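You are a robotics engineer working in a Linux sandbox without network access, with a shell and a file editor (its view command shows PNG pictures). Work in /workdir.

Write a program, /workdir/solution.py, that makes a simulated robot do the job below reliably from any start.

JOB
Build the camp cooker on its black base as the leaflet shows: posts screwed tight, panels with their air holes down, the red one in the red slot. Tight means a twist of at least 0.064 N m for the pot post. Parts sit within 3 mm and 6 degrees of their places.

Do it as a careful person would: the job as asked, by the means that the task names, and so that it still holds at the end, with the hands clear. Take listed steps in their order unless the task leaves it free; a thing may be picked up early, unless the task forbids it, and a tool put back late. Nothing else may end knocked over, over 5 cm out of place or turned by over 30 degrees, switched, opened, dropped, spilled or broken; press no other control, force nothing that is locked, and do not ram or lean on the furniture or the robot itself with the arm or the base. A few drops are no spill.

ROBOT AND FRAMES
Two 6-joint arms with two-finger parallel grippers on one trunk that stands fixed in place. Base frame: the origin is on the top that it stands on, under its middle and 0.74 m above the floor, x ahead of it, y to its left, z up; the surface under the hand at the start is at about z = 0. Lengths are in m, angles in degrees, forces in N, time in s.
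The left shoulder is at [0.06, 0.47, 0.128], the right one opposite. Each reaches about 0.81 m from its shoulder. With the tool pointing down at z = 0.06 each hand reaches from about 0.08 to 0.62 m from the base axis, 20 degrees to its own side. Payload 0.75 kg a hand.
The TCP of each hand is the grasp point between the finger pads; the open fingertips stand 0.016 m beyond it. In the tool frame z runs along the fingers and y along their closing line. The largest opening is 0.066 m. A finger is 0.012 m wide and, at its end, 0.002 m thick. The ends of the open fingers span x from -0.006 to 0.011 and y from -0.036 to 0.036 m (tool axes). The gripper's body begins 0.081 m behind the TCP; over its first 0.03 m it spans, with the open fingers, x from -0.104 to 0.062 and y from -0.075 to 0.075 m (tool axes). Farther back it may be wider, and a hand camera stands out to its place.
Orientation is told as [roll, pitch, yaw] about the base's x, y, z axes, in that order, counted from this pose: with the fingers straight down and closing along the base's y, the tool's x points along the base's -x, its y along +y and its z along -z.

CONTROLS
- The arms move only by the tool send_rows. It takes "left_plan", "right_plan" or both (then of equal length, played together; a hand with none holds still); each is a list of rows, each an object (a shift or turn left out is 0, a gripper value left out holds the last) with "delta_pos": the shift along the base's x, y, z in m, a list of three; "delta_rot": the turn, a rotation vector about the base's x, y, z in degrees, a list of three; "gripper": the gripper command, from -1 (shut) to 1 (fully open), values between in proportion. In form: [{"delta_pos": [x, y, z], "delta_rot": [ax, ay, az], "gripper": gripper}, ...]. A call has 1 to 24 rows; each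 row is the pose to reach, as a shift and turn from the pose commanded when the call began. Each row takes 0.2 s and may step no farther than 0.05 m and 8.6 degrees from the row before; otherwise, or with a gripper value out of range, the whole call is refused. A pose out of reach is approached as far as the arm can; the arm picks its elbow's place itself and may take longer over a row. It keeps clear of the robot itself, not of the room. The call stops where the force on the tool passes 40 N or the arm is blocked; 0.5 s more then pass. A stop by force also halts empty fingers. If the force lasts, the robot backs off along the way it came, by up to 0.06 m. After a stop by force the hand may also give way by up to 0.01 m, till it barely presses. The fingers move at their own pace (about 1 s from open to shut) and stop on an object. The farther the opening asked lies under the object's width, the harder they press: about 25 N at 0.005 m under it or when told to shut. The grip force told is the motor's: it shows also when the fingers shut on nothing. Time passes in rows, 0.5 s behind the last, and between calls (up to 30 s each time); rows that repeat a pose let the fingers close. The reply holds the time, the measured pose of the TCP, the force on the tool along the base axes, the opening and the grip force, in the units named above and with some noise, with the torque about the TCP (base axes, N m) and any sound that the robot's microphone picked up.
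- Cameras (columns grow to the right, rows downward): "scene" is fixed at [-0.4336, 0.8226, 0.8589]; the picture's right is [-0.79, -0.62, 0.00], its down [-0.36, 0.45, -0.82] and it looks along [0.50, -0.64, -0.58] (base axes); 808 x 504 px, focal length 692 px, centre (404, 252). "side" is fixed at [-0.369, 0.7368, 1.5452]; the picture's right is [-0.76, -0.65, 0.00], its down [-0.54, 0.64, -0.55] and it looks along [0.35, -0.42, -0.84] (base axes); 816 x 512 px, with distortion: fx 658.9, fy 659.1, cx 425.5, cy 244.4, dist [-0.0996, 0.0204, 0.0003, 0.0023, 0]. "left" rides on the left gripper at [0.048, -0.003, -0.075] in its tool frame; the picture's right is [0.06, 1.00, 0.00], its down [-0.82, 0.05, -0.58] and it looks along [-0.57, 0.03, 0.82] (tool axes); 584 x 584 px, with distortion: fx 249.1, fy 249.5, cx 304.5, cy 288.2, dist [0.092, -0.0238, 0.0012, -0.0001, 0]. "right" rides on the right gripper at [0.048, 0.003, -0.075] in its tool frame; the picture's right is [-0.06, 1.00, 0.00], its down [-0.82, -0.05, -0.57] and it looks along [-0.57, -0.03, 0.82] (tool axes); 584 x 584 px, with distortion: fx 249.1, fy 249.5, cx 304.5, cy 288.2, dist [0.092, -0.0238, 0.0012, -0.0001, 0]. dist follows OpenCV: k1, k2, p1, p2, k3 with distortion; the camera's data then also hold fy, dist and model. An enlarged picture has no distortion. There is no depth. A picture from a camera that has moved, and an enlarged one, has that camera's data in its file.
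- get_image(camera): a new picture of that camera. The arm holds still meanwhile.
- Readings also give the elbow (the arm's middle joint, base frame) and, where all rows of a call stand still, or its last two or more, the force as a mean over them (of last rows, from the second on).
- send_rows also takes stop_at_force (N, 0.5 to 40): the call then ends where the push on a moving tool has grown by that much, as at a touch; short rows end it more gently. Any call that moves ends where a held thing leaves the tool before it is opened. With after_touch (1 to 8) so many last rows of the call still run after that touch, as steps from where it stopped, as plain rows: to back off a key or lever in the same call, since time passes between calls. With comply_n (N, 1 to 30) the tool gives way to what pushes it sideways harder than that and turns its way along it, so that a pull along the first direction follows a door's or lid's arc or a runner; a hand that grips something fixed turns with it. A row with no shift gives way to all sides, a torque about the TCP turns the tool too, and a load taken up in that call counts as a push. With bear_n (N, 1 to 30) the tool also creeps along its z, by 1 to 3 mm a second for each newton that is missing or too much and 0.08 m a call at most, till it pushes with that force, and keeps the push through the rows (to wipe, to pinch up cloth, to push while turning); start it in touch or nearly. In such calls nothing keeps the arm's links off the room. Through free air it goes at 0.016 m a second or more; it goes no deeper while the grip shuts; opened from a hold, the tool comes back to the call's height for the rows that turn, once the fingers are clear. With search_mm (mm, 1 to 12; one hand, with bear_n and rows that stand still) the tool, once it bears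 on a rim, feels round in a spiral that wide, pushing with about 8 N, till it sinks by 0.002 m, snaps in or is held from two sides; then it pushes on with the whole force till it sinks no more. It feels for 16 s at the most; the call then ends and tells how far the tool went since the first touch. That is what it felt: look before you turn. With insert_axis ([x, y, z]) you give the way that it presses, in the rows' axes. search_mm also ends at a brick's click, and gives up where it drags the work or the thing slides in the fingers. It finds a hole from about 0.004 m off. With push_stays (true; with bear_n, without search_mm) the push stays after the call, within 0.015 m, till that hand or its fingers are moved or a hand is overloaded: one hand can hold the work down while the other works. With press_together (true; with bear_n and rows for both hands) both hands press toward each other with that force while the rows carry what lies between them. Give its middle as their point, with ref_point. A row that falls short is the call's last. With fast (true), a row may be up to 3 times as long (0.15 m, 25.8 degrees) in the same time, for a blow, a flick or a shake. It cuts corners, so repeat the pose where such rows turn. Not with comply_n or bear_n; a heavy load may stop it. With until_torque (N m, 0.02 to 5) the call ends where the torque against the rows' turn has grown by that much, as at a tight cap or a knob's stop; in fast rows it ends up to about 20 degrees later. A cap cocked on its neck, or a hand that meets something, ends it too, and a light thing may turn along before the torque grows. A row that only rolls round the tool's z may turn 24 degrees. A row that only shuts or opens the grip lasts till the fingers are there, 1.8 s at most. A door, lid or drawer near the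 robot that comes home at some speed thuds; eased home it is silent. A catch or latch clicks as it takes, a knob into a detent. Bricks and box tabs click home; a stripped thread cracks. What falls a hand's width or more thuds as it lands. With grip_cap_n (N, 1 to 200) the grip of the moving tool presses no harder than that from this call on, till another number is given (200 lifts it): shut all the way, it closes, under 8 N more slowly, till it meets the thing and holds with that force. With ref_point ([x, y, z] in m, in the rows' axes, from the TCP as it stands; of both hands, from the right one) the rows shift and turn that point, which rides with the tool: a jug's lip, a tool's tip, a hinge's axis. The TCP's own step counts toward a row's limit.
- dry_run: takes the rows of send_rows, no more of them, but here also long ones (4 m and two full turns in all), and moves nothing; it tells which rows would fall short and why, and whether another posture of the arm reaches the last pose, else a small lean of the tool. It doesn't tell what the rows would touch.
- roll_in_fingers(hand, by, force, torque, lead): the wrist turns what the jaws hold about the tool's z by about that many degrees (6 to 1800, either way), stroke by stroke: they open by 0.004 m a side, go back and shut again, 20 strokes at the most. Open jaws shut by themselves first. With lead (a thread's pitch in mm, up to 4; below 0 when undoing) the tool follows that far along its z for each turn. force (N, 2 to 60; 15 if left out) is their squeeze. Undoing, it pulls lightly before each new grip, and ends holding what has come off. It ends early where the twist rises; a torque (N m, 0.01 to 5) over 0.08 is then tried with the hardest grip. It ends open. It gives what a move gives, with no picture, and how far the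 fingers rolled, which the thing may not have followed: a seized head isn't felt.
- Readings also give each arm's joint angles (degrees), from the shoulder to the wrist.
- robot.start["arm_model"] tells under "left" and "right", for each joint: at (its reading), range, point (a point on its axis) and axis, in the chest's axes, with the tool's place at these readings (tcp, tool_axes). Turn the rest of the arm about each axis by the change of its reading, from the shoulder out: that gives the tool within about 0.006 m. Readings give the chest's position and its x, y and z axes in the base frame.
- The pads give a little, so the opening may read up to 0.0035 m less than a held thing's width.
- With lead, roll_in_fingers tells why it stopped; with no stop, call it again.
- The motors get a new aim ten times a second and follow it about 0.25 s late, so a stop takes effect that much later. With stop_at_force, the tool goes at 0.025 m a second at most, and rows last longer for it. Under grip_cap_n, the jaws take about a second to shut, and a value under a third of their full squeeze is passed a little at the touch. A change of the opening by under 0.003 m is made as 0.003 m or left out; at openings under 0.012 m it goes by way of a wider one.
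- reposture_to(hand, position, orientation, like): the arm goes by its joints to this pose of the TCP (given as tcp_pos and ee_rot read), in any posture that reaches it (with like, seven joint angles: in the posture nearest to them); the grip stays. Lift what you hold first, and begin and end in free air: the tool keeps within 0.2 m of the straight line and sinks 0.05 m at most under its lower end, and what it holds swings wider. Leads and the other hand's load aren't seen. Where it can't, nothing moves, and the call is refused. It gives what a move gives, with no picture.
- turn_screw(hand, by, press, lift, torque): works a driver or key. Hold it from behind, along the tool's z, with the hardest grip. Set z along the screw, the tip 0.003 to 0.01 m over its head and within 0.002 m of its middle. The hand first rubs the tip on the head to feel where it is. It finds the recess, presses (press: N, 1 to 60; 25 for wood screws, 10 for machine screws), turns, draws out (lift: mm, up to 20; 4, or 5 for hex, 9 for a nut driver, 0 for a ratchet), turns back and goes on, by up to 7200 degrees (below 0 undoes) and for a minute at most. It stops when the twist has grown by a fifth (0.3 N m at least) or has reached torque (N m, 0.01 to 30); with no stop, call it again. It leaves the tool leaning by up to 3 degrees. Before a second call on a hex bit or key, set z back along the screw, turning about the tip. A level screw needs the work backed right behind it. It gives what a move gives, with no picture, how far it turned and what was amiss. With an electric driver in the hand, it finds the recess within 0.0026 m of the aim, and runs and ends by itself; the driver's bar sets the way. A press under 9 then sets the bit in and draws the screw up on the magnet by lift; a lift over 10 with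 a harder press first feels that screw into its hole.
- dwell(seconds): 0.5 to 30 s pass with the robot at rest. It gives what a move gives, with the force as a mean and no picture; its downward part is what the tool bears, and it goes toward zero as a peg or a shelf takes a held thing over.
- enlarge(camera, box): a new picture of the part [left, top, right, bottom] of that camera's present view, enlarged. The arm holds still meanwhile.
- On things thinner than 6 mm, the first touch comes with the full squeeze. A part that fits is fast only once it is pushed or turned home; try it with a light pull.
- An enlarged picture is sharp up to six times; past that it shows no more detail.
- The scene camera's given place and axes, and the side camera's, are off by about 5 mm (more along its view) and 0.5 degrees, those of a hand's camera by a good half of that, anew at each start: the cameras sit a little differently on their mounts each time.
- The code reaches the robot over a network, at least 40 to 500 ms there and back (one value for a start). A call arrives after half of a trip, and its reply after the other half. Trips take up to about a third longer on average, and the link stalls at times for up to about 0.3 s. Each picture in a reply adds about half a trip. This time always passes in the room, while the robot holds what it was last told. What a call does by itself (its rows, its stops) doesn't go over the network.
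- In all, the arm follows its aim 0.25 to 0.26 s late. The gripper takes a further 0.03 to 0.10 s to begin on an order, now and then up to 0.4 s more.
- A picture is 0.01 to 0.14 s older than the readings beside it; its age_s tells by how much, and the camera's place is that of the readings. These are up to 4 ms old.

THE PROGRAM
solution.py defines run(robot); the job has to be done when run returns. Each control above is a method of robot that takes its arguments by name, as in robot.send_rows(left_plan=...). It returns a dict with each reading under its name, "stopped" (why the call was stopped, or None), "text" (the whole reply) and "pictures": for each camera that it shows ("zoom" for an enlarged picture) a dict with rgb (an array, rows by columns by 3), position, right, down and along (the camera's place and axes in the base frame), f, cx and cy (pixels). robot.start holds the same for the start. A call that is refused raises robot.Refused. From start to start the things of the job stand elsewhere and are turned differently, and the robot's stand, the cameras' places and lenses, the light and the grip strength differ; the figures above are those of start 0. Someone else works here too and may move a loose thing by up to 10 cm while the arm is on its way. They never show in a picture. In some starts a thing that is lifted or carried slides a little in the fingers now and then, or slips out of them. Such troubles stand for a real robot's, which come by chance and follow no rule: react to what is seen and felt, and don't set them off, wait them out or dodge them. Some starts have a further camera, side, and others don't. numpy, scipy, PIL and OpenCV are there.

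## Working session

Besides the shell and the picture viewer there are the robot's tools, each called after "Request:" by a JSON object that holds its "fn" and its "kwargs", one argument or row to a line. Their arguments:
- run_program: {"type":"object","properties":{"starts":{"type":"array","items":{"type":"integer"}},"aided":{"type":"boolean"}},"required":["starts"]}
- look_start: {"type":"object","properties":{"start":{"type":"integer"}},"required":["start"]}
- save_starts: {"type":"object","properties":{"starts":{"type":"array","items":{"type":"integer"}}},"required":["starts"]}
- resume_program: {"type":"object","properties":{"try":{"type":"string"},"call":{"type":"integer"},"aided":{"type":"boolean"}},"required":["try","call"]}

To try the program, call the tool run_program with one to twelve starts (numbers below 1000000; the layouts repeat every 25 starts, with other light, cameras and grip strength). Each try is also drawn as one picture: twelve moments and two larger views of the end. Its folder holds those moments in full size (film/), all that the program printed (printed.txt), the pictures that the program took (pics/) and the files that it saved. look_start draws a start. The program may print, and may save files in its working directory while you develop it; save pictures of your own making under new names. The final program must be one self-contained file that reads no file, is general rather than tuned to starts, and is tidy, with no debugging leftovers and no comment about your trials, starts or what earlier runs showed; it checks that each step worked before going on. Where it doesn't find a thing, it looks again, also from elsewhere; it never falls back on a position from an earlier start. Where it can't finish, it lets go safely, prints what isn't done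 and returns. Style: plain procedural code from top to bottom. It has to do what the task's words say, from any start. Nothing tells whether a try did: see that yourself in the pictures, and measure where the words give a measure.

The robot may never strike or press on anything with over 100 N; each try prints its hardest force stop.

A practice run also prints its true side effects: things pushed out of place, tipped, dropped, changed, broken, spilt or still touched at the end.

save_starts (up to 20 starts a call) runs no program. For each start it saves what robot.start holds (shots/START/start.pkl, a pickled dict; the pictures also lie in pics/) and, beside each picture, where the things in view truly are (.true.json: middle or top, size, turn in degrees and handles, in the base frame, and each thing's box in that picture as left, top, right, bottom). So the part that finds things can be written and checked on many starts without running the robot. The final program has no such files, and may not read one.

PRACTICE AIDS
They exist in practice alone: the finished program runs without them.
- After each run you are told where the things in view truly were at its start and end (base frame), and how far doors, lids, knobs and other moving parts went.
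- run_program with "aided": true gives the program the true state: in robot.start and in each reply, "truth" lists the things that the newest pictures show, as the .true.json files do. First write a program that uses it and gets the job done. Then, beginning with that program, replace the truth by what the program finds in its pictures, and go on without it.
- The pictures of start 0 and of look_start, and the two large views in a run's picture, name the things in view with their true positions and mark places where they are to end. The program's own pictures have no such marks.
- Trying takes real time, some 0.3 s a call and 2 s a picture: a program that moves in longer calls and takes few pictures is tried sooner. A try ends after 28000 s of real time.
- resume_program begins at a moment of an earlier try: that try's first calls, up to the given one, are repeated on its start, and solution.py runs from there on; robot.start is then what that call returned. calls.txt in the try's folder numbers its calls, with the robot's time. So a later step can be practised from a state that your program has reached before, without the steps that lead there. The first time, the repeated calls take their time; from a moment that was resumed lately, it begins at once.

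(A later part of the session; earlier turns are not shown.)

Request:
{"fn": "run_program", "kwargs": {
  "starts": [325,326,327,328,329,330,331,332,333,334,335,336]
}}

```text
start 325: the program ran to its end; ended at 1581 s after 836 calls; force stops 0; side effects: none; picture: runs/045_start325/film.png
truly, at the start (base frame, m): priming pan middle [0.163, -0.089, 0.013], turned 28.0 degrees; red can stove middle [0.43, -0.22, 0.032], turned -90.0 degrees; copper filler cover middle [0.34, -0.22, 0.018], turned -90.0 degrees; pot ring middle [0.222, -0.367, 0.02], turned 100.0 degrees; blue brew pot middle [0.41, -0.36, 0.044], turned -90.0 degrees; blue brew lid middle [0.194, 0.307, 0.024], turned -151.0 degrees; low windscreen panel middle [0.4, 0.1, 0.032], turned 0.0 degrees; tall windscreen panel middle [0.4, 0.147, 0.052], turned 0.0 degrees; tall windscreen panel middle [0.4, 0.192, 0.052], turned 0.0 degrees; tall windscreen panel middle [0.4, 0.237, 0.052], turned 0.0 degrees; tall windscreen panel middle [0.4, 0.282, 0.052], turned 0.0 degrees; tall windscreen panel middle [0.4, 0.327, 0.052], turned 0.0 degrees; pot post middle [0.265, 0.095, 0.051], turned -90.0 degrees; pot post middle [0.265, 0.15, 0.051], turned -90.0 degrees; pot post middle [0.265, 0.205, 0.051], turned -90.0 degrees; cooker base middle [0.335, -0.055, 0.02], turned -90.0 degrees
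truly, at the end (base frame, m): priming pan middle [0.334, -0.056, 0.027], turned 83.0 degrees; red can stove middle [0.334, -0.058, 0.044], turned -120.0 degrees; copper filler cover middle [0.333, -0.056, 0.07], turned -105.0 degrees; pot ring middle [0.335, -0.058, 0.1], turned 29.0 degrees; blue brew pot middle [0.335, -0.072, 0.128], turned -90.0 degrees; blue brew lid middle [0.336, -0.057, 0.171], turned -1.0 degrees; low windscreen panel middle [0.255, -0.057, 0.042], turned -90.0 degrees; tall windscreen panel middle [0.372, -0.125, 0.062], turned 30.0 degrees; tall windscreen panel middle [0.294, -0.124, 0.062], turned -30.0 degrees; tall windscreen panel middle [0.412, -0.058, 0.062], turned -90.0 degrees; tall windscreen panel middle [0.373, 0.01, 0.062], turned -30.0 degrees; tall windscreen panel middle [0.296, 0.011, 0.062], turned -150.0 degrees; pot post middle [0.31, -0.098, 0.061], turned -121.0 degrees; pot post middle [0.381, -0.058, 0.061], turned 78.0 degrees; pot post middle [0.311, -0.016, 0.061], turned -121.0 degrees; green camp t-shirt middle [0.596, -0.485, 0.035], its own corners (two of the hem, then the upper outer ends) [[0.677, -0.49, 0.002], [0.601, -0.508, 0.001], [0.58, -0.386, 0.001], [0.657, -0.558, 0.003]], the middle of its top edge [0.504, -0.433, 0.002], 17% lying open
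The cooker is built.

start 326: the program ran to its end; ended at 1392 s after 843 calls; force stops 0; side effects: none; picture: runs/045_start326/film.png
truly, at the start (base frame, m): priming pan middle [0.143, -0.043, 0.008], turned 12.0 degrees; red can stove middle [0.443, -0.225, 0.032], turned -54.0 degrees; copper filler cover middle [0.34, -0.22, 0.018], turned -90.0 degrees; pot ring middle [0.217, -0.352, 0.02], turned -160.0 degrees; blue brew pot middle [0.41, -0.36, 0.044], turned -90.0 degrees; blue brew lid middle [0.254, 0.338, 0.024], turned -74.0 degrees; low windscreen panel middle [0.4, 0.1, 0.032], turned 0.0 degrees; tall windscreen panel middle [0.4, 0.147, 0.052], turned 0.0 degrees; tall windscreen panel middle [0.4, 0.192, 0.052], turned 0.0 degrees; tall windscreen panel middle [0.4, 0.237, 0.052], turned 0.0 degrees; tall windscreen panel middle [0.4, 0.282, 0.052], turned 0.0 degrees; tall windscreen panel middle [0.4, 0.327, 0.052], turned 0.0 degrees; pot post middle [0.265, 0.095, 0.051], turned -90.0 degrees; pot post middle [0.265, 0.15, 0.051], turned -90.0 degrees; pot post middle [0.265, 0.205, 0.051], turned -90.0 degrees; cooker base middle [0.335, -0.055, 0.02], turned -90.0 degrees
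truly, at the end (base frame, m): priming pan middle [0.335, -0.058, 0.027], turned 66.0 degrees; red can stove middle [0.334, -0.058, 0.044], turned -82.0 degrees; copper filler cover middle [0.334, -0.058, 0.07], turned -44.0 degrees; pot ring middle [0.336, -0.056, 0.1], turned 150.0 degrees; blue brew pot middle [0.335, -0.072, 0.128], turned -90.0 degrees; blue brew lid middle [0.335, -0.059, 0.171], turned -29.0 degrees; low windscreen panel middle [0.257, -0.056, 0.042], turned -90.0 degrees; tall windscreen panel middle [0.374, -0.124, 0.062], turned -150.0 degrees; tall windscreen panel middle [0.295, -0.124, 0.062], turned -30.0 degrees; tall windscreen panel middle [0.413, -0.056, 0.062], turned -90.0 degrees; tall windscreen panel middle [0.374, 0.011, 0.062], turned -30.0 degrees; tall windscreen panel middle [0.297, 0.011, 0.062], turned -150.0 degrees; pot post middle [0.311, -0.097, 0.061], turned -121.0 degrees; pot post middle [0.382, -0.057, 0.061], turned -76.0 degrees; pot post middle [0.312, -0.016, 0.061], turned -105.0 degrees; cooker base middle [0.335, -0.057, 0.02], turned -90.0 degrees
The cooker is built.

start 327: the program ran to its end; ended at 1719 s after 933 calls; force stops 0; side effects: none; picture: runs/045_start327/film.png
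truly, at the start (base frame, m): priming pan middle [0.164, -0.205, 0.013], turned 167.0 degrees; red can stove middle [0.416, -0.244, 0.032], turned -176.0 degrees; copper filler cover middle [0.346, -0.207, 0.018], turned -73.0 degrees; pot ring middle [0.241, -0.333, 0.02], turned -178.0 degrees; blue brew pot middle [0.41, -0.36, 0.044], turned -90.0 degrees; blue brew lid middle [0.175, 0.337, 0.022], turned 166.0 degrees; low windscreen panel middle [0.4, 0.1, 0.032], turned 0.0 degrees; tall windscreen panel middle [0.4, 0.147, 0.052], turned 0.0 degrees; tall windscreen panel middle [0.4, 0.192, 0.052], turned 0.0 degrees; tall windscreen panel middle [0.4, 0.237, 0.052], turned 0.0 degrees; tall windscreen panel middle [0.4, 0.282, 0.052], turned 0.0 degrees; tall windscreen panel middle [0.4, 0.327, 0.052], turned 0.0 degrees; pot post middle [0.265, 0.095, 0.051], turned -90.0 degrees; pot post middle [0.265, 0.15, 0.051], turned -90.0 degrees; pot post middle [0.265, 0.205, 0.051], turned -90.0 degrees; cooker base middle [0.335, -0.055, 0.02], turned -90.0 degrees
truly, at the end (base frame, m): priming pan middle [0.335, -0.056, 0.027], turned 170.0 degrees; red can stove middle [0.336, -0.054, 0.044], turned -101.0 degrees; copper filler cover middle [0.335, -0.055, 0.07], turned -73.0 degrees; pot ring middle [0.336, -0.056, 0.1], turned 149.0 degrees; blue brew pot middle [0.336, -0.069, 0.128], turned -91.0 degrees; blue brew lid middle [0.337, -0.055, 0.171], turned -28.0 degrees; low windscreen panel middle [0.257, -0.055, 0.042], turned -90.0 degrees; tall windscreen panel middle [0.373, -0.124, 0.062], turned -150.0 degrees; tall windscreen panel middle [0.296, -0.124, 0.062], turned -30.0 degrees; tall windscreen panel middle [0.413, -0.057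, 0.062], turned -90.0 degrees; tall windscreen panel middle [0.375, 0.011, 0.062], turned -30.0 degrees; tall windscreen panel middle [0.297, 0.012, 0.062], turned -150.0 degrees; pot post middle [0.311, -0.096, 0.061], turned -122.0 degrees; pot post middle [0.382, -0.056, 0.061], turned -76.0 degrees; pot post middle [0.312, -0.015, 0.061], turned -121.0 degrees; cooker base middle [0.335, -0.056, 0.02], turned -91.0 degrees
The cooker is built.

start 328: the program ran to its end; ended at 1483 s after 786 calls; force stops 0; side effects: none; picture: runs/045_start328/film.png
truly, at the start (base frame, m): priming pan middle [0.272, -0.223, 0.017], turned -90.0 degrees; red can stove middle [0.43, -0.22, 0.032], turned -90.0 degrees; copper filler cover middle [0.345, -0.244, 0.018], turned 39.0 degrees; pot ring middle [0.236, -0.33, 0.02], turned 2.0 degrees; blue brew pot middle [0.41, -0.36, 0.044], turned -90.0 degrees; blue brew lid middle [0.228, 0.334, 0.024], turned -90.0 degrees; low windscreen panel middle [0.4, 0.1, 0.032], turned 0.0 degrees; tall windscreen panel middle [0.4, 0.147, 0.052], turned 0.0 degrees; tall windscreen panel middle [0.4, 0.192, 0.052], turned 0.0 degrees; tall windscreen panel middle [0.4, 0.237, 0.052], turned 0.0 degrees; tall windscreen panel middle [0.4, 0.282, 0.052], turned 0.0 degrees; tall windscreen panel middle [0.4, 0.327, 0.052], turned 0.0 degrees; pot post middle [0.265, 0.095, 0.051], turned -90.0 degrees; pot post middle [0.265, 0.15, 0.051], turned -90.0 degrees; pot post middle [0.265, 0.205, 0.051], turned -90.0 degrees; cooker base middle [0.335, -0.055, 0.02], turned -90.0 degrees
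truly, at the end (base frame, m): priming pan middle [0.336, -0.054, 0.027], turned -94.0 degrees; red can stove middle [0.335, -0.054, 0.044], turned -119.0 degrees; copper filler cover middle [0.334, -0.055, 0.07], turned -35.0 degrees; pot ring middle [0.334, -0.056, 0.1], turned 30.0 degrees; blue brew pot middle [0.335, -0.068, 0.128], turned -90.0 degrees; blue brew lid middle [0.336, -0.055, 0.171], turned 44.0 degrees; low windscreen panel middle [0.257, -0.055, 0.042], turned -89.0 degrees; tall windscreen panel middle [0.374, -0.122, 0.062], turned -149.0 degrees; tall windscreen panel middle [0.297, -0.123, 0.062], turned -29.0 degrees; tall windscreen panel middle [0.413, -0.055, 0.062], turned -89.0 degrees; tall windscreen panel middle [0.373, 0.013, 0.062], turned -29.0 degrees; tall windscreen panel middle [0.296, 0.013, 0.062], turned -149.0 degrees; pot post middle [0.311, -0.096, 0.061], turned -120.0 degrees; pot post middle [0.382, -0.055, 0.061], turned -69.0 degrees; pot post middle [0.311, -0.014, 0.061], turned -159.0 degrees; cooker base middle [0.335, -0.055, 0.02], turned -90.0 degrees
The cooker is built.

start 329: the program ran to its end; ended at 1437 s after 801 calls; force stops 0; side effects: none; picture: runs/045_start329/film.png
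truly, at the start (base frame, m): priming pan middle [0.192, -0.039, 0.017], turned -103.0 degrees; red can stove middle [0.43, -0.17, 0.032], turned -90.0 degrees; copper filler cover middle [0.351, -0.196, 0.018], turned 154.0 degrees; pot ring middle [0.215, -0.344, 0.02], turned 143.0 degrees; blue brew pot middle [0.41, -0.309, 0.044], turned -90.0 degrees; blue brew lid middle [0.227, 0.338, 0.024], turned -76.0 degrees; low windscreen panel middle [0.4, 0.15, 0.032], turned 0.0 degrees; tall windscreen panel middle [0.4, 0.198, 0.052], turned 0.0 degrees; tall windscreen panel middle [0.4, 0.243, 0.052], turned 0.0 degrees; tall windscreen panel middle [0.4, 0.288, 0.052], turned 0.0 degrees; tall windscreen panel middle [0.4, 0.333, 0.052], turned 0.0 degrees; tall windscreen panel middle [0.4, 0.378, 0.052], turned 0.0 degrees; pot post middle [0.265, 0.145, 0.051], turned -90.0 degrees; pot post middle [0.265, 0.2, 0.051], turned -90.0 degrees; pot post middle [0.265, 0.255, 0.051], turned -90.0 degrees; cooker base middle [0.335, -0.005, 0.02], turned -90.0 degrees
truly, at the end (base frame, m): priming pan middle [0.334, -0.007, 0.027], turned -102.0 degrees; red can stove middle [0.334, -0.008, 0.044], turned -30.0 degrees; pot ring middle [0.335, -0.007, 0.1], turned 149.0 degrees; blue brew pot middle [0.334, -0.02, 0.128], turned -91.0 degrees; blue brew lid middle [0.334, -0.005, 0.171], turned 31.0 degrees; low windscreen panel middle [0.256, -0.004, 0.042], turned -90.0 degrees; tall windscreen panel middle [0.372, -0.075, 0.062], turned 30.0 degrees; tall windscreen panel middle [0.294, -0.073, 0.062], turned -30.0 degrees; tall windscreen panel middle [0.412, -0.008, 0.062], turned -90.0 degrees; tall windscreen panel middle [0.374, 0.061, 0.062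], turned -30.0 degrees; tall windscreen panel middle [0.296, 0.062, 0.062], turned -150.0 degrees; pot post middle [0.31, -0.046, 0.061], turned -91.0 degrees; pot post middle [0.381, -0.007, 0.061], turned -104.0 degrees; pot post middle [0.311, 0.035, 0.061], turned -132.0 degrees; green camp t-shirt middle [0.596, -0.435, 0.035], its own corners (two of the hem, then the upper outer ends) [[0.677, -0.439, 0.002], [0.601, -0.458, 0.001], [0.58, -0.336, 0.001], [0.657, -0.508, 0.003]], the middle of its top edge [0.504, -0.382, 0.002], 17% lying open; checked dish towel middle [0.636, 0.452, 0.024], its own corners [[0.645, 0.32, 0.001], [0.587, 0.419, 0.001], [0.707, 0.568, 0.001], [0.688, 0.412, 0.014]], 19% lying open
the ring is not where it was
The cooker is built.

start 330: the program ran to its end; ended at 1539 s after 891 calls; force stops 0; side effects: none; picture: runs/045_start330/film.png
truly, at the start (base frame, m): priming pan middle [0.173, -0.096, 0.015], turned -22.0 degrees; red can stove middle [0.43, -0.17, 0.032], turned -90.0 degrees; copper filler cover middle [0.361, -0.147, 0.018], turned -99.0 degrees; pot ring middle [0.16, -0.241, 0.017], turned -80.0 degrees; blue brew pot middle [0.41, -0.31, 0.044], turned -90.0 degrees; blue brew lid middle [0.251, 0.375, 0.024], turned -100.0 degrees; low windscreen panel middle [0.4, 0.15, 0.032], turned 0.0 degrees; tall windscreen panel middle [0.4, 0.197, 0.052], turned 0.0 degrees; tall windscreen panel middle [0.4, 0.242, 0.052], turned 0.0 degrees; tall windscreen panel middle [0.4, 0.287, 0.052], turned 0.0 degrees; tall windscreen panel middle [0.4, 0.332, 0.052], turned 0.0 degrees; tall windscreen panel middle [0.4, 0.377, 0.052], turned 0.0 degrees; pot post middle [0.265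, 0.145, 0.051], turned -90.0 degrees; pot post middle [0.265, 0.2, 0.051], turned -90.0 degrees; pot post middle [0.265, 0.255, 0.051], turned -90.0 degrees; cooker base middle [0.335, -0.005, 0.02], turned -90.0 degrees
truly, at the end (base frame, m): priming pan middle [0.334, -0.009, 0.027], turned 6.0 degrees; red can stove middle [0.333, -0.008, 0.044], turned -31.0 degrees; copper filler cover middle [0.334, -0.007, 0.07], turned -42.0 degrees; pot ring middle [0.334, -0.009, 0.1], turned -92.0 degrees; blue brew pot middle [0.334, -0.023, 0.128], turned -92.0 degrees; blue brew lid middle [0.335, -0.009, 0.171], turned 137.0 degrees; low windscreen panel middle [0.256, -0.005, 0.042], turned -92.0 degrees; tall windscreen panel middle [0.37, -0.078, 0.062], turned -152.0 degrees; tall windscreen panel middle [0.292, -0.074, 0.062], turned -32.0 degrees; tall windscreen panel middle [0.412, -0.012, 0.062], turned -92.0 degrees; tall windscreen panel middle [0.376, 0.057, 0.062], turned -32.0 degrees; tall windscreen panel middle [0.298, 0.061, 0.062], turned 28.0 degrees; pot post middle [0.309, -0.048, 0.061], turned -91.0 degrees; pot post middle [0.381, -0.01, 0.061], turned -74.0 degrees; pot post middle [0.312, 0.033, 0.061], turned -107.0 degrees; green camp t-shirt middle [0.596, -0.435, 0.035], its own corners (two of the hem, then the upper outer ends) [[0.677, -0.44, 0.002], [0.601, -0.458, 0.001], [0.58, -0.336, 0.001], [0.657, -0.508, 0.003]], the middle of its top edge [0.504, -0.383, 0.002], 17% lying open
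The cooker is built.

start 331: the program ran to its end; ended at 577 s after 303 calls; force stops 0; side effects: none; picture: runs/045_start331/film.png
truly, at the start (base frame, m): priming pan middle [0.178, -0.029, 0.015], turned -57.0 degrees; red can stove middle [0.409, -0.221, 0.032], turned -108.0 degrees; copper filler cover middle [0.34, -0.22, 0.018], turned -90.0 degrees; pot ring middle [0.229, -0.395, 0.02], turned -68.0 degrees; blue brew pot middle [0.41, -0.359, 0.044], turned -90.0 degrees; blue brew lid middle [0.249, 0.339, 0.024], turned -126.0 degrees; low windscreen panel middle [0.4, 0.1, 0.032], turned 0.0 degrees; tall windscreen panel middle [0.4, 0.148, 0.052], turned 0.0 degrees; tall windscreen panel middle [0.4, 0.193, 0.052], turned 0.0 degrees; tall windscreen panel middle [0.4, 0.238, 0.052], turned 0.0 degrees; tall windscreen panel middle [0.4, 0.283, 0.052], turned 0.0 degrees; tall windscreen panel middle [0.4, 0.328, 0.052], turned 0.0 degrees; pot post middle [0.265, 0.095, 0.051], turned -90.0 degrees; pot post middle [0.265, 0.15, 0.051], turned -90.0 degrees; pot post middle [0.265, 0.205, 0.051], turned -90.0 degrees; cooker base middle [0.335, -0.055, 0.02], turned -90.0 degrees
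truly, at the end (base frame, m): priming pan middle [0.178, -0.029, 0.015], turned -57.0 degrees; red can stove middle [0.409, -0.221, 0.032], turned -108.0 degrees; copper filler cover middle [0.34, -0.22, 0.018], turned -90.0 degrees; pot ring middle [0.229, -0.395, 0.02], turned -68.0 degrees; blue brew pot middle [0.41, -0.359, 0.044], turned -90.0 degrees; blue brew lid middle [0.249, 0.339, 0.024], turned -126.0 degrees; low windscreen panel middle [0.4, 0.1, 0.032], turned 0.0 degrees; tall windscreen panel middle [0.4, 0.148, 0.051], turned 0.0 degrees; tall windscreen panel middle [0.4, 0.193, 0.051], turned 0.0 degrees; tall windscreen panel middle [0.4, 0.238, 0.051], turned 0.0 degrees; tall windscreen panel middle [0.4, 0.283, 0.051], turned 0.0 degrees; tall windscreen panel middle [0.4, 0.328, 0.051], turned 0.0 degrees; pot post middle [0.312, -0.096, 0.065], turned -104.0 degrees; pot post middle [0.382, -0.056, 0.065], turned -52.0 degrees; pot post middle [0.239, 0.244, 0.017], turned -144.0 degrees; green camp t-shirt middle [0.596, -0.485, 0.035], its own corners (two of the hem, then the upper outer ends) [[0.677, -0.489, 0.002], [0.601, -0.508, 0.001], [0.58, -0.386, 0.001], [0.657, -0.558, 0.003]], the middle of its top edge [0.504, -0.432, 0.002], 17% lying open
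a part slipped out of the left hand
post at 120 degrees: the post was not found
post at 120 degrees: the post was not found
post at 120 degrees: the post was not found
post at 120 degrees: the post was not found
Not done: post at 120 degrees, tightening the post at -120 degrees, tightening the post at 0 degrees, tightening the post at 120 degrees, pan, stove, cover, checking the stove, ring, tall panel at -60 degrees, tall panel at -120 degrees, tall panel at 0 degrees, tall panel at 60 degrees, tall panel at 120 degrees, red panel, standing the panels upright, pot, lid, the last check.

start 332: the program ran to its end; ended at 1495 s after 818 calls; force stops 0; side effects: none; picture: runs/045_start332/film.png
truly, at the start (base frame, m): priming pan middle [0.173, -0.008, 0.015], turned 4.0 degrees; red can stove middle [0.43, -0.22, 0.032], turned -90.0 degrees; copper filler cover middle [0.347, -0.234, 0.018], turned 78.0 degrees; pot ring middle [0.26, -0.35, 0.02], turned -90.0 degrees; blue brew pot middle [0.41, -0.36, 0.044], turned -90.0 degrees; blue brew lid middle [0.181, 0.258, 0.023], turned 63.0 degrees; low windscreen panel middle [0.4, 0.1, 0.032], turned 0.0 degrees; tall windscreen panel middle [0.4, 0.147, 0.052], turned 0.0 degrees; tall windscreen panel middle [0.4, 0.192, 0.052], turned 0.0 degrees; tall windscreen panel middle [0.4, 0.237, 0.052], turned 0.0 degrees; tall windscreen panel middle [0.4, 0.282, 0.052], turned 0.0 degrees; tall windscreen panel middle [0.4, 0.327, 0.052], turned 0.0 degrees; pot post middle [0.265, 0.095, 0.051], turned -90.0 degrees; pot post middle [0.265, 0.15, 0.051], turned -90.0 degrees; pot post middle [0.265, 0.205, 0.051], turned -90.0 degrees; cooker base middle [0.335, -0.055, 0.02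], turned -90.0 degrees
truly, at the end (base frame, m): priming pan middle [0.335, -0.057, 0.027], turned -44.0 degrees; red can stove middle [0.335, -0.058, 0.044], turned -133.0 degrees; copper filler cover middle [0.334, -0.057, 0.07], turned -56.0 degrees; pot ring middle [0.334, -0.058, 0.1], turned -91.0 degrees; blue brew pot middle [0.333, -0.073, 0.128], turned -91.0 degrees; blue brew lid middle [0.334, -0.06, 0.171], turned 154.0 degrees; low windscreen panel middle [0.256, -0.058, 0.042], turned -90.0 degrees; tall windscreen panel middle [0.372, -0.126, 0.062], turned -150.0 degrees; tall windscreen panel middle [0.295, -0.125, 0.062], turned -30.0 degrees; tall windscreen panel middle [0.412, -0.059, 0.062], turned -90.0 degrees; tall windscreen panel middle [0.375, 0.009, 0.062], turned -30.0 degrees; tall windscreen panel middle [0.297, 0.01, 0.062], turned -150.0 degrees; pot post middle [0.31, -0.098, 0.061], turned -118.0 degrees; pot post middle [0.381, -0.058, 0.061], turned -73.0 degrees; pot post middle [0.311, -0.017, 0.061], turned -88.0 degrees; green camp t-shirt middle [0.596, -0.485, 0.035], its own corners (two of the hem, then the upper outer ends) [[0.677, -0.49, 0.002], [0.601, -0.508, 0.001], [0.58, -0.386, 0.001], [0.657, -0.558, 0.003]], the middle of its top edge [0.504, -0.433, 0.002], 17% lying open
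The cooker is built.

start 333: the program ran to its end; ended at 1515 s after 837 calls; force stops 0; side effects: none; picture: runs/045_start333/film.png
truly, at the start (base frame, m): priming pan middle [0.218, -0.218, 0.017], turned -55.0 degrees; red can stove middle [0.413, -0.244, 0.032], turned -3.0 degrees; copper filler cover middle [0.34, -0.22, 0.018], turned -90.0 degrees; pot ring middle [0.26, -0.35, 0.02], turned -90.0 degrees; blue brew pot middle [0.41, -0.359, 0.044], turned -90.0 degrees; blue brew lid middle [0.198, 0.372, 0.023], turned 8.0 degrees; low windscreen panel middle [0.4, 0.1, 0.032], turned 0.0 degrees; tall windscreen panel middle [0.4, 0.148, 0.052], turned 0.0 degrees; tall windscreen panel middle [0.4, 0.193, 0.052], turned 0.0 degrees; tall windscreen panel middle [0.4, 0.238, 0.052], turned 0.0 degrees; tall windscreen panel middle [0.4, 0.283, 0.052], turned 0.0 degrees; tall windscreen panel middle [0.4, 0.328, 0.052], turned 0.0 degrees; pot post middle [0.265, 0.095, 0.051], turned -90.0 degrees; pot post middle [0.265, 0.15, 0.051], turned -90.0 degrees; pot post middle [0.265, 0.205, 0.051], turned -90.0 degrees; cooker base middle [0.335, -0.055, 0.02], turned -90.0 degrees
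truly, at the end (base frame, m): priming pan middle [0.335, -0.054, 0.027], turned -72.0 degrees; red can stove middle [0.335, -0.054, 0.044], turned 71.0 degrees; copper filler cover middle [0.336, -0.054, 0.07], turned -45.0 degrees; pot ring middle [0.334, -0.056, 0.1], turned -90.0 degrees; blue brew pot middle [0.335, -0.069, 0.128], turned -90.0 degrees; blue brew lid middle [0.335, -0.056, 0.171], turned 143.0 degrees; low windscreen panel middle [0.257, -0.055, 0.042], turned 90.0 degrees; tall windscreen panel middle [0.374, -0.123, 0.062], turned -149.0 degrees; tall windscreen panel middle [0.295, -0.122, 0.062], turned -30.0 degrees; tall windscreen panel middle [0.413, -0.056, 0.062], turned -90.0 degrees; tall windscreen panel middle [0.374, 0.012, 0.062], turned -30.0 degrees; tall windscreen panel middle [0.296, 0.013, 0.062], turned -150.0 degrees; pot post middle [0.311, -0.096, 0.061], turned 43.0 degrees; pot post middle [0.382, -0.055, 0.061], turned -60.0 degrees; pot post middle [0.311, -0.015, 0.061], turned -121.0 degrees; green camp t-shirt middle [0.596, -0.485, 0.035], its own corners (two of the hem, then the upper outer ends) [[0.677, -0.489, 0.002], [0.601, -0.508, 0.001], [0.58, -0.386, 0.001], [0.657, -0.558, 0.003]], the middle of its top edge [0.504, -0.432, 0.002], 17% lying open
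The cooker is built.

start 334: the program ran to its end; ended at 1577 s after 799 calls; force stops 0; side effects: none; picture: runs/045_start334/film.png
truly, at the start (base frame, m): priming pan middle [0.159, -0.032, 0.013], turned -82.0 degrees; red can stove middle [0.43, -0.22, 0.032], turned -90.0 degrees; copper filler cover middle [0.34, -0.22, 0.018], turned -90.0 degrees; pot ring middle [0.201, -0.371, 0.02], turned -82.0 degrees; blue brew pot middle [0.41, -0.36, 0.044], turned -90.0 degrees; blue brew lid middle [0.24, 0.328, 0.024], turned -169.0 degrees; low windscreen panel middle [0.4, 0.1, 0.032], turned 0.0 degrees; tall windscreen panel middle [0.4, 0.147, 0.052], turned 0.0 degrees; tall windscreen panel middle [0.4, 0.192, 0.052], turned 0.0 degrees; tall windscreen panel middle [0.4, 0.237, 0.052], turned 0.0 degrees; tall windscreen panel middle [0.4, 0.282, 0.052], turned 0.0 degrees; tall windscreen panel middle [0.4, 0.327, 0.052], turned 0.0 degrees; pot post middle [0.265, 0.095, 0.051], turned -90.0 degrees; pot post middle [0.265, 0.15, 0.051], turned -90.0 degrees; pot post middle [0.265, 0.205, 0.051], turned -90.0 degrees; cooker base middle [0.335, -0.055, 0.02], turned -90.0 degrees
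truly, at the end (base frame, m): priming pan middle [0.334, -0.057, 0.027], turned -35.0 degrees; red can stove middle [0.334, -0.055, 0.044], turned -120.0 degrees; copper filler cover middle [0.334, -0.055, 0.07], turned -103.0 degrees; pot ring middle [0.334, -0.056, 0.1], turned 30.0 degrees; blue brew pot middle [0.334, -0.071, 0.128], turned -88.0 degrees; blue brew lid middle [0.334, -0.058, 0.171], turned -108.0 degrees; low windscreen panel middle [0.256, -0.056, 0.042], turned -89.0 degrees; tall windscreen panel middle [0.374, -0.123, 0.062], turned 31.0 degrees; tall windscreen panel middle [0.296, -0.124, 0.062], turned -29.0 degrees; tall windscreen panel middle [0.412, -0.056, 0.062], turned -89.0 degrees; tall windscreen panel middle [0.373, 0.012, 0.062], turned -29.0 degrees; tall windscreen panel middle [0.294, 0.011, 0.062], turned -149.0 degrees; pot post middle [0.311, -0.097, 0.061], turned -121.0 degrees; pot post middle [0.381, -0.056, 0.061], turned -73.0 degrees; pot post middle [0.31, -0.016, 0.061], turned -105.0 degrees; green camp t-shirt middle [0.596, -0.485, 0.035], its own corners (two of the hem, then the upper outer ends) [[0.677, -0.49, 0.002], [0.601, -0.508, 0.001], [0.58, -0.386, 0.001], [0.657, -0.558, 0.003]], the middle of its top edge [0.504, -0.433, 0.002], 17% lying open
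The cooker is built.

start 335: the program ran to its end; ended at 1583 s after 776 calls; force stops 0; side effects: none; picture: runs/045_start335/film.png
truly, at the start (base frame, m): priming pan middle [0.172, -0.196, 0.014], turned -136.0 degrees; red can stove middle [0.43, -0.22, 0.032], turned -90.0 degrees; copper filler cover middle [0.34, -0.22, 0.018], turned -90.0 degrees; pot ring middle [0.224, -0.354, 0.02], turned 93.0 degrees; blue brew pot middle [0.41, -0.359, 0.044], turned -90.0 degrees; blue brew lid middle [0.255, 0.371, 0.023], turned -121.0 degrees; low windscreen panel middle [0.4, 0.1, 0.032], turned 0.0 degrees; tall windscreen panel middle [0.4, 0.148, 0.052], turned 0.0 degrees; tall windscreen panel middle [0.4, 0.193, 0.052], turned 0.0 degrees; tall windscreen panel middle [0.4, 0.238, 0.052], turned 0.0 degrees; tall windscreen panel middle [0.4, 0.283, 0.052], turned 0.0 degrees; tall windscreen panel middle [0.4, 0.328, 0.052], turned 0.0 degrees; pot post middle [0.265, 0.095, 0.051], turned -90.0 degrees; pot post middle [0.265, 0.15, 0.051], turned -90.0 degrees; pot post middle [0.265, 0.205, 0.051], turned -90.0 degrees; cooker base middle [0.335, -0.055, 0.02], turned -90.0 degrees
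truly, at the end (base frame, m): priming pan middle [0.335, -0.056, 0.027], turned -132.0 degrees; red can stove middle [0.334, -0.055, 0.044], turned -120.0 degrees; copper filler cover middle [0.335, -0.055, 0.07], turned -105.0 degrees; pot ring middle [0.335, -0.056, 0.1], turned 30.0 degrees; blue brew pot middle [0.335, -0.071, 0.128], turned -90.0 degrees; blue brew lid middle [0.335, -0.056, 0.171], turned -13.0 degrees; low windscreen panel middle [0.257, -0.055, 0.042], turned 91.0 degrees; tall windscreen panel middle [0.374, -0.123, 0.062], turned -149.0 degrees; tall windscreen panel middle [0.296, -0.124, 0.062], turned -29.0 degrees; tall windscreen panel middle [0.413, -0.056, 0.062], turned -89.0 degrees; tall windscreen panel middle [0.373, 0.012, 0.062], turned -29.0 degrees; tall windscreen panel middle [0.295, 0.011, 0.062], turned -149.0 degrees; pot post middle [0.311, -0.097, 0.061], turned -119.0 degrees; pot post middle [0.382, -0.056, 0.061], turned 100.0 degrees; pot post middle [0.311, -0.015, 0.061], turned -121.0 degrees; green camp t-shirt middle [0.596, -0.485, 0.035], its own corners (two of the hem, then the upper outer ends) [[0.677, -0.489, 0.002], [0.601, -0.508, 0.001], [0.58, -0.386, 0.001], [0.657, -0.558, 0.003]], the middle of its top edge [0.504, -0.432, 0.002], 17% lying open
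The cooker is built.

start 336: the program ran to its end; ended at 1609 s after 748 calls; force stops 0; side effects: none; picture: runs/045_start336/film.png
truly, at the start (base frame, m): priming pan middle [0.178, -0.161, 0.016], turned -175.0 degrees; red can stove middle [0.43, -0.22, 0.032], turned -90.0 degrees; copper filler cover middle [0.34, -0.22, 0.018], turned -90.0 degrees; pot ring middle [0.199, -0.319, 0.02], turned -33.0 degrees; blue brew pot middle [0.41, -0.359, 0.044], turned -90.0 degrees; blue brew lid middle [0.246, 0.375, 0.022], turned 99.0 degrees; low windscreen panel middle [0.4, 0.1, 0.032], turned 0.0 degrees; tall windscreen panel middle [0.4, 0.148, 0.052], turned 0.0 degrees; tall windscreen panel middle [0.4, 0.193, 0.052], turned 0.0 degrees; tall windscreen panel middle [0.4, 0.238, 0.052], turned 0.0 degrees; tall windscreen panel middle [0.4, 0.283, 0.052], turned 0.0 degrees; tall windscreen panel middle [0.4, 0.328, 0.052], turned 0.0 degrees; pot post middle [0.265, 0.095, 0.051], turned -90.0 degrees; pot post middle [0.265, 0.15, 0.051], turned -90.0 degrees; pot post middle [0.265, 0.205, 0.051], turned -90.0 degrees; cooker base middle [0.335, -0.055, 0.02], turned -90.0 degrees
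truly, at the end (base frame, m): priming pan middle [0.334, -0.056, 0.027], turned 144.0 degrees; red can stove middle [0.335, -0.055, 0.044], turned -134.0 degrees; pot ring middle [0.335, -0.055, 0.1], turned -90.0 degrees; blue brew pot middle [0.334, -0.07, 0.128], turned -90.0 degrees; blue brew lid middle [0.335, -0.056, 0.171], turned -109.0 degrees; low windscreen panel middle [0.256, -0.055, 0.042], turned -90.0 degrees; tall windscreen panel middle [0.373, -0.123, 0.062], turned 30.0 degrees; tall windscreen panel middle [0.295, -0.122, 0.062], turned -29.0 degrees; tall windscreen panel middle [0.412, -0.056, 0.062], turned -89.0 degrees; tall windscreen panel middle [0.374, 0.012, 0.062], turned -29.0 degrees; tall windscreen panel middle [0.295, 0.013, 0.062], turned -150.0 degrees; pot post middle [0.311, -0.096, 0.061], turned -121.0 degrees; pot post middle [0.381, -0.055, 0.061], turned 90.0 degrees; pot post middle [0.311, -0.014, 0.061], turned -126.0 degrees; green camp t-shirt middle [0.596, -0.485, 0.035], its own corners (two of the hem, then the upper outer ends) [[0.677, -0.489, 0.002], [0.601, -0.508, 0.001], [0.58, -0.386, 0.001], [0.657, -0.558, 0.003]], the middle of its top edge [0.504, -0.432, 0.002], 17% lying open; cooker base middle [0.334, -0.055, 0.02], turned -90.0 degrees
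The cooker is built.
```

```bash
cd /workdir && cat tmp/slipouts.py && python3 tmp/slipouts.py 2>&1 | cut -c1-220 | tail -40; grep -n "left the tool" runs/045_start*/calls.txt | cut -c1-200; grep -c "" runs/045_start331/calls.txt; sed -n 125,150p runs/045_start331/calls.txt | cut -c1-160
```

```text
import pickle,glob,sys,numpy as np
tot=0
for f in sorted(sum([glob.glob(f'/workdir/runs/{r}_start*/log.pkl') for r in sys.argv[1:]],[])):
    d=pickle.load(open(f,'rb')); L=d['log']; tot+=1
    for i,e in enumerate(L):
        r=e['r']
        if r.get('stopped') and 'left the tool' in r['stopped']:
            h='left' if 'left_plan' in e['args'] else 'right'; p=np.array(r[h+'_tcp_pos'])
            near=lambda T: sorted(T or [],key=lambda t:np.linalg.norm(np.array(t['centre'])-p))[:1]
            j=i-1
            while j>0 and not L[j]['args'].get('grip_cap_n'): j-=1
            b=[t for t in L[i-1]['r'].get('truth') or [] if t['name']!='cooker base']; q=np.array([x['r'][h+'_tcp_pos'] for x in L[:i] if h+'_tcp_pos' in x['r']][-1])
            b=sorted(b,key=lambda t:np.linalg.norm((np.array(t['centre'])-q)[:2]))[:1]
            after=[t for t in L[min(i+2,len(L)-1)]['r'].get('truth') or [] if b and t['name']==b[0]['name']]
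            print(f.split('/')[-2],e['n'],'calls since grip',i-j,r['stopped'][:30],'tcp',q.round(3),'->',p.round(3),[(t['name'],t['centre'],t['tilt']) for t in b],'=>',[(t['centre'],t['yaw'],t['tilt']) for t in near(after)])
print(tot)
0
303
125 262.7 s send_rows
126 262.9 s enlarge
127 268.1 s send_rows
128 270.4 s send_rows
129 270.6 s get_image
130 273.6 s send_rows
131 273.8 s get_image
132 276.8 s send_rows
133 277.0 s get_image
134 280.6 s send_rows
135 283.1 s send_rows
136 283.3 s get_image
137 286.0 s send_rows
138 286.1 s get_image
139 288.9 s send_rows
140 289.1 s get_image
141 291.8 s send_rows
142 291.9 s get_image
143 293.7 s send_rows
144 297.8 s send_rows
145 298.1 s get_image
146 300.7 s send_rows
147 300.9 s get_image
148 303.7 s send_rows
149 303.9 s get_image
150 306.5 s send_rows
```

View /workdir/runs/045_start331/film.png

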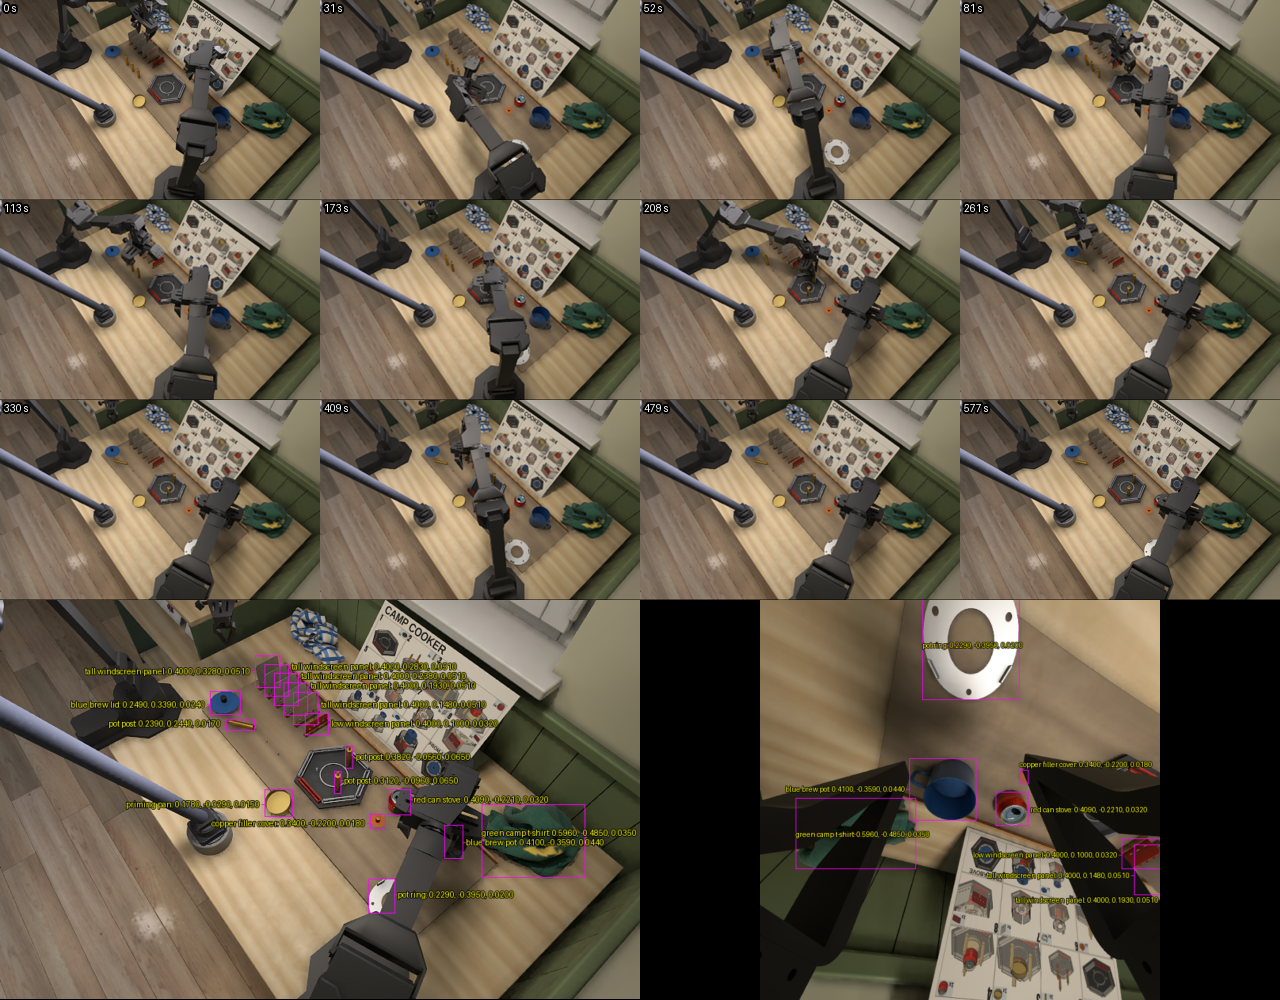

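```bash
cd /workdir && python3 tmp/slipouts.py $(seq -f "%03g" 15 43) 2>&1 | cut -c1-260 | tail -30; ls runs | sed 's/_start.*//' | uniq -c | awk '{printf "%s:%s ",$2,$1}'
```

```text
021_start0 55 calls since grip 1 stopped in row 8 (left hand):  tcp [0.26  0.084 0.072] -> [0.259 0.086 0.101] [] => []
031_start101 174 calls since grip 6 stopped in row 3 (left hand):  tcp [0.373 0.009 0.105] -> [0.372 0.009 0.106] [('tall windscreen panel', [0.372, 0.009, 0.061], 6)] => [([0.376, 0.016, 0.061], -30.0, 6)]
031_start101 335 calls since grip 10 stopped in row 3 (left hand):  tcp [0.292 0.007 0.106] -> [0.292 0.007 0.107] [('tall windscreen panel', [0.293, 0.016, 0.061], 6)] => [([0.296, 0.012, 0.062], -149.0, 1)]
031_start102 174 calls since grip 7 stopped in row 3 (left hand):  tcp [0.377 0.014 0.106] -> [0.376 0.014 0.106] [('tall windscreen panel', [0.371, 0.009, 0.061], 6)] => [([0.373, 0.013, 0.062], -29.0, 0)]
031_start102 264 calls since grip 7 stopped in row 2 (left hand):  tcp [0.377 0.014 0.106] -> [0.378 0.012 0.107] [('tall windscreen panel', [0.375, 0.017, 0.061], 6)] => [([0.375, 0.017, 0.061], -30.0, 6)]
031_start104 500 calls since grip 10 stopped in row 3 (left hand):  tcp [ 0.412 -0.006  0.104] -> [ 0.411 -0.006  0.104] [('tall windscreen panel', [0.409, -0.005, 0.061], 6)] => [([0.417, -0.005, 0.061], -90.0, 6)]
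034_start141 532 calls since grip 1 stopped in row 7 (left hand):  tcp [0.396 0.234 0.099] -> [0.397 0.239 0.129] [('tall windscreen panel', [0.399, 0.237, 0.052], 3)] => [([0.407, 0.264, 0.046], 0.0, 32)]
037_start203 463 calls since grip 1 stopped in row 8 (left hand):  tcp [0.396 0.234 0.097] -> [0.394 0.234 0.127] [('tall windscreen panel', [0.4, 0.236, 0.052], 1)] => [([0.4, 0.235, 0.052], 0.0, 0)]
037_start205 416 calls since grip 1 stopped in row 7 (right hand): tcp [ 0.296 -0.071  0.107] -> [ 0.297 -0.072  0.136] [('tall windscreen panel', [0.297, -0.072, 0.062], 2)] => [([0.297, -0.069, 0.061], -30.0, 6)]
039_start210 95 calls since grip 1 stopped in row 7 (left hand):  tcp [0.264 0.148 0.076] -> [0.264 0.15  0.105] [('pot post', [0.265, 0.15, 0.051], 0)] => [([0.267, 0.144, 0.051], -94.0, 10)]
041_start302 409 calls since grip 1 stopped in row 7 (right hand): tcp [ 0.287 -0.356  0.033] -> [ 0.286 -0.356  0.063] [('pot ring', [0.241, -0.333, 0.02], 0)] => [([0.241, -0.334, 0.02], -179.0, 0)]
041_start319 557 calls since grip 3 stopped in row 5 (left hand):  tcp [0.399 0.245 0.122] -> [0.398 0.245 0.21 ] [('tall windscreen panel', [0.399, 0.236, 0.082], 1)] => [([0.399, 0.24, 0.057], -1.0, 12)]
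042_start307 564 calls since grip 1 stopped in row 8 (left hand):  tcp [0.402 0.327 0.096] -> [0.4   0.327 0.125] [('tall windscreen panel', [0.4, 0.327, 0.052], 3)] => [([0.396, 0.282, 0.022], 0.0, 90)]
042_start312 393 calls since grip 13 stopped in row 23 (right hand) tcp [ 0.326 -0.054  0.13 ] -> [ 0.343 -0.047  0.13 ] [('copper filler cover', [0.324, -0.054, 0.107], 0)] => [([0.3, -0.02, 0.032], -97.0, 138)]
042_start322 321 calls since grip 37 stopped in row 3 (left hand):  tcp [ 0.331 -0.01   0.053] -> [ 0.332 -0.009  0.052] [('priming pan', [0.335, -0.007, 0.027], 0)] => [([0.334, -0.006, 0.027], -81.0, 0)]
117
003:1 004:1 005:1 006:2 007:1 008:1 009:1 010:1 011:1 012:1 013:1 014:1 015:1 016:1 017:1 018:1 019:1 020:1 021:1 022:1 023:1 024:1 025:6 026:4 027:4 028:4 029:3 030:3 031:3 032:8 033:8 034:12 035:1 036:1 037:12 038:1 039:12 040:3 041:12 042:12 043:1 044:1 045:12 
```

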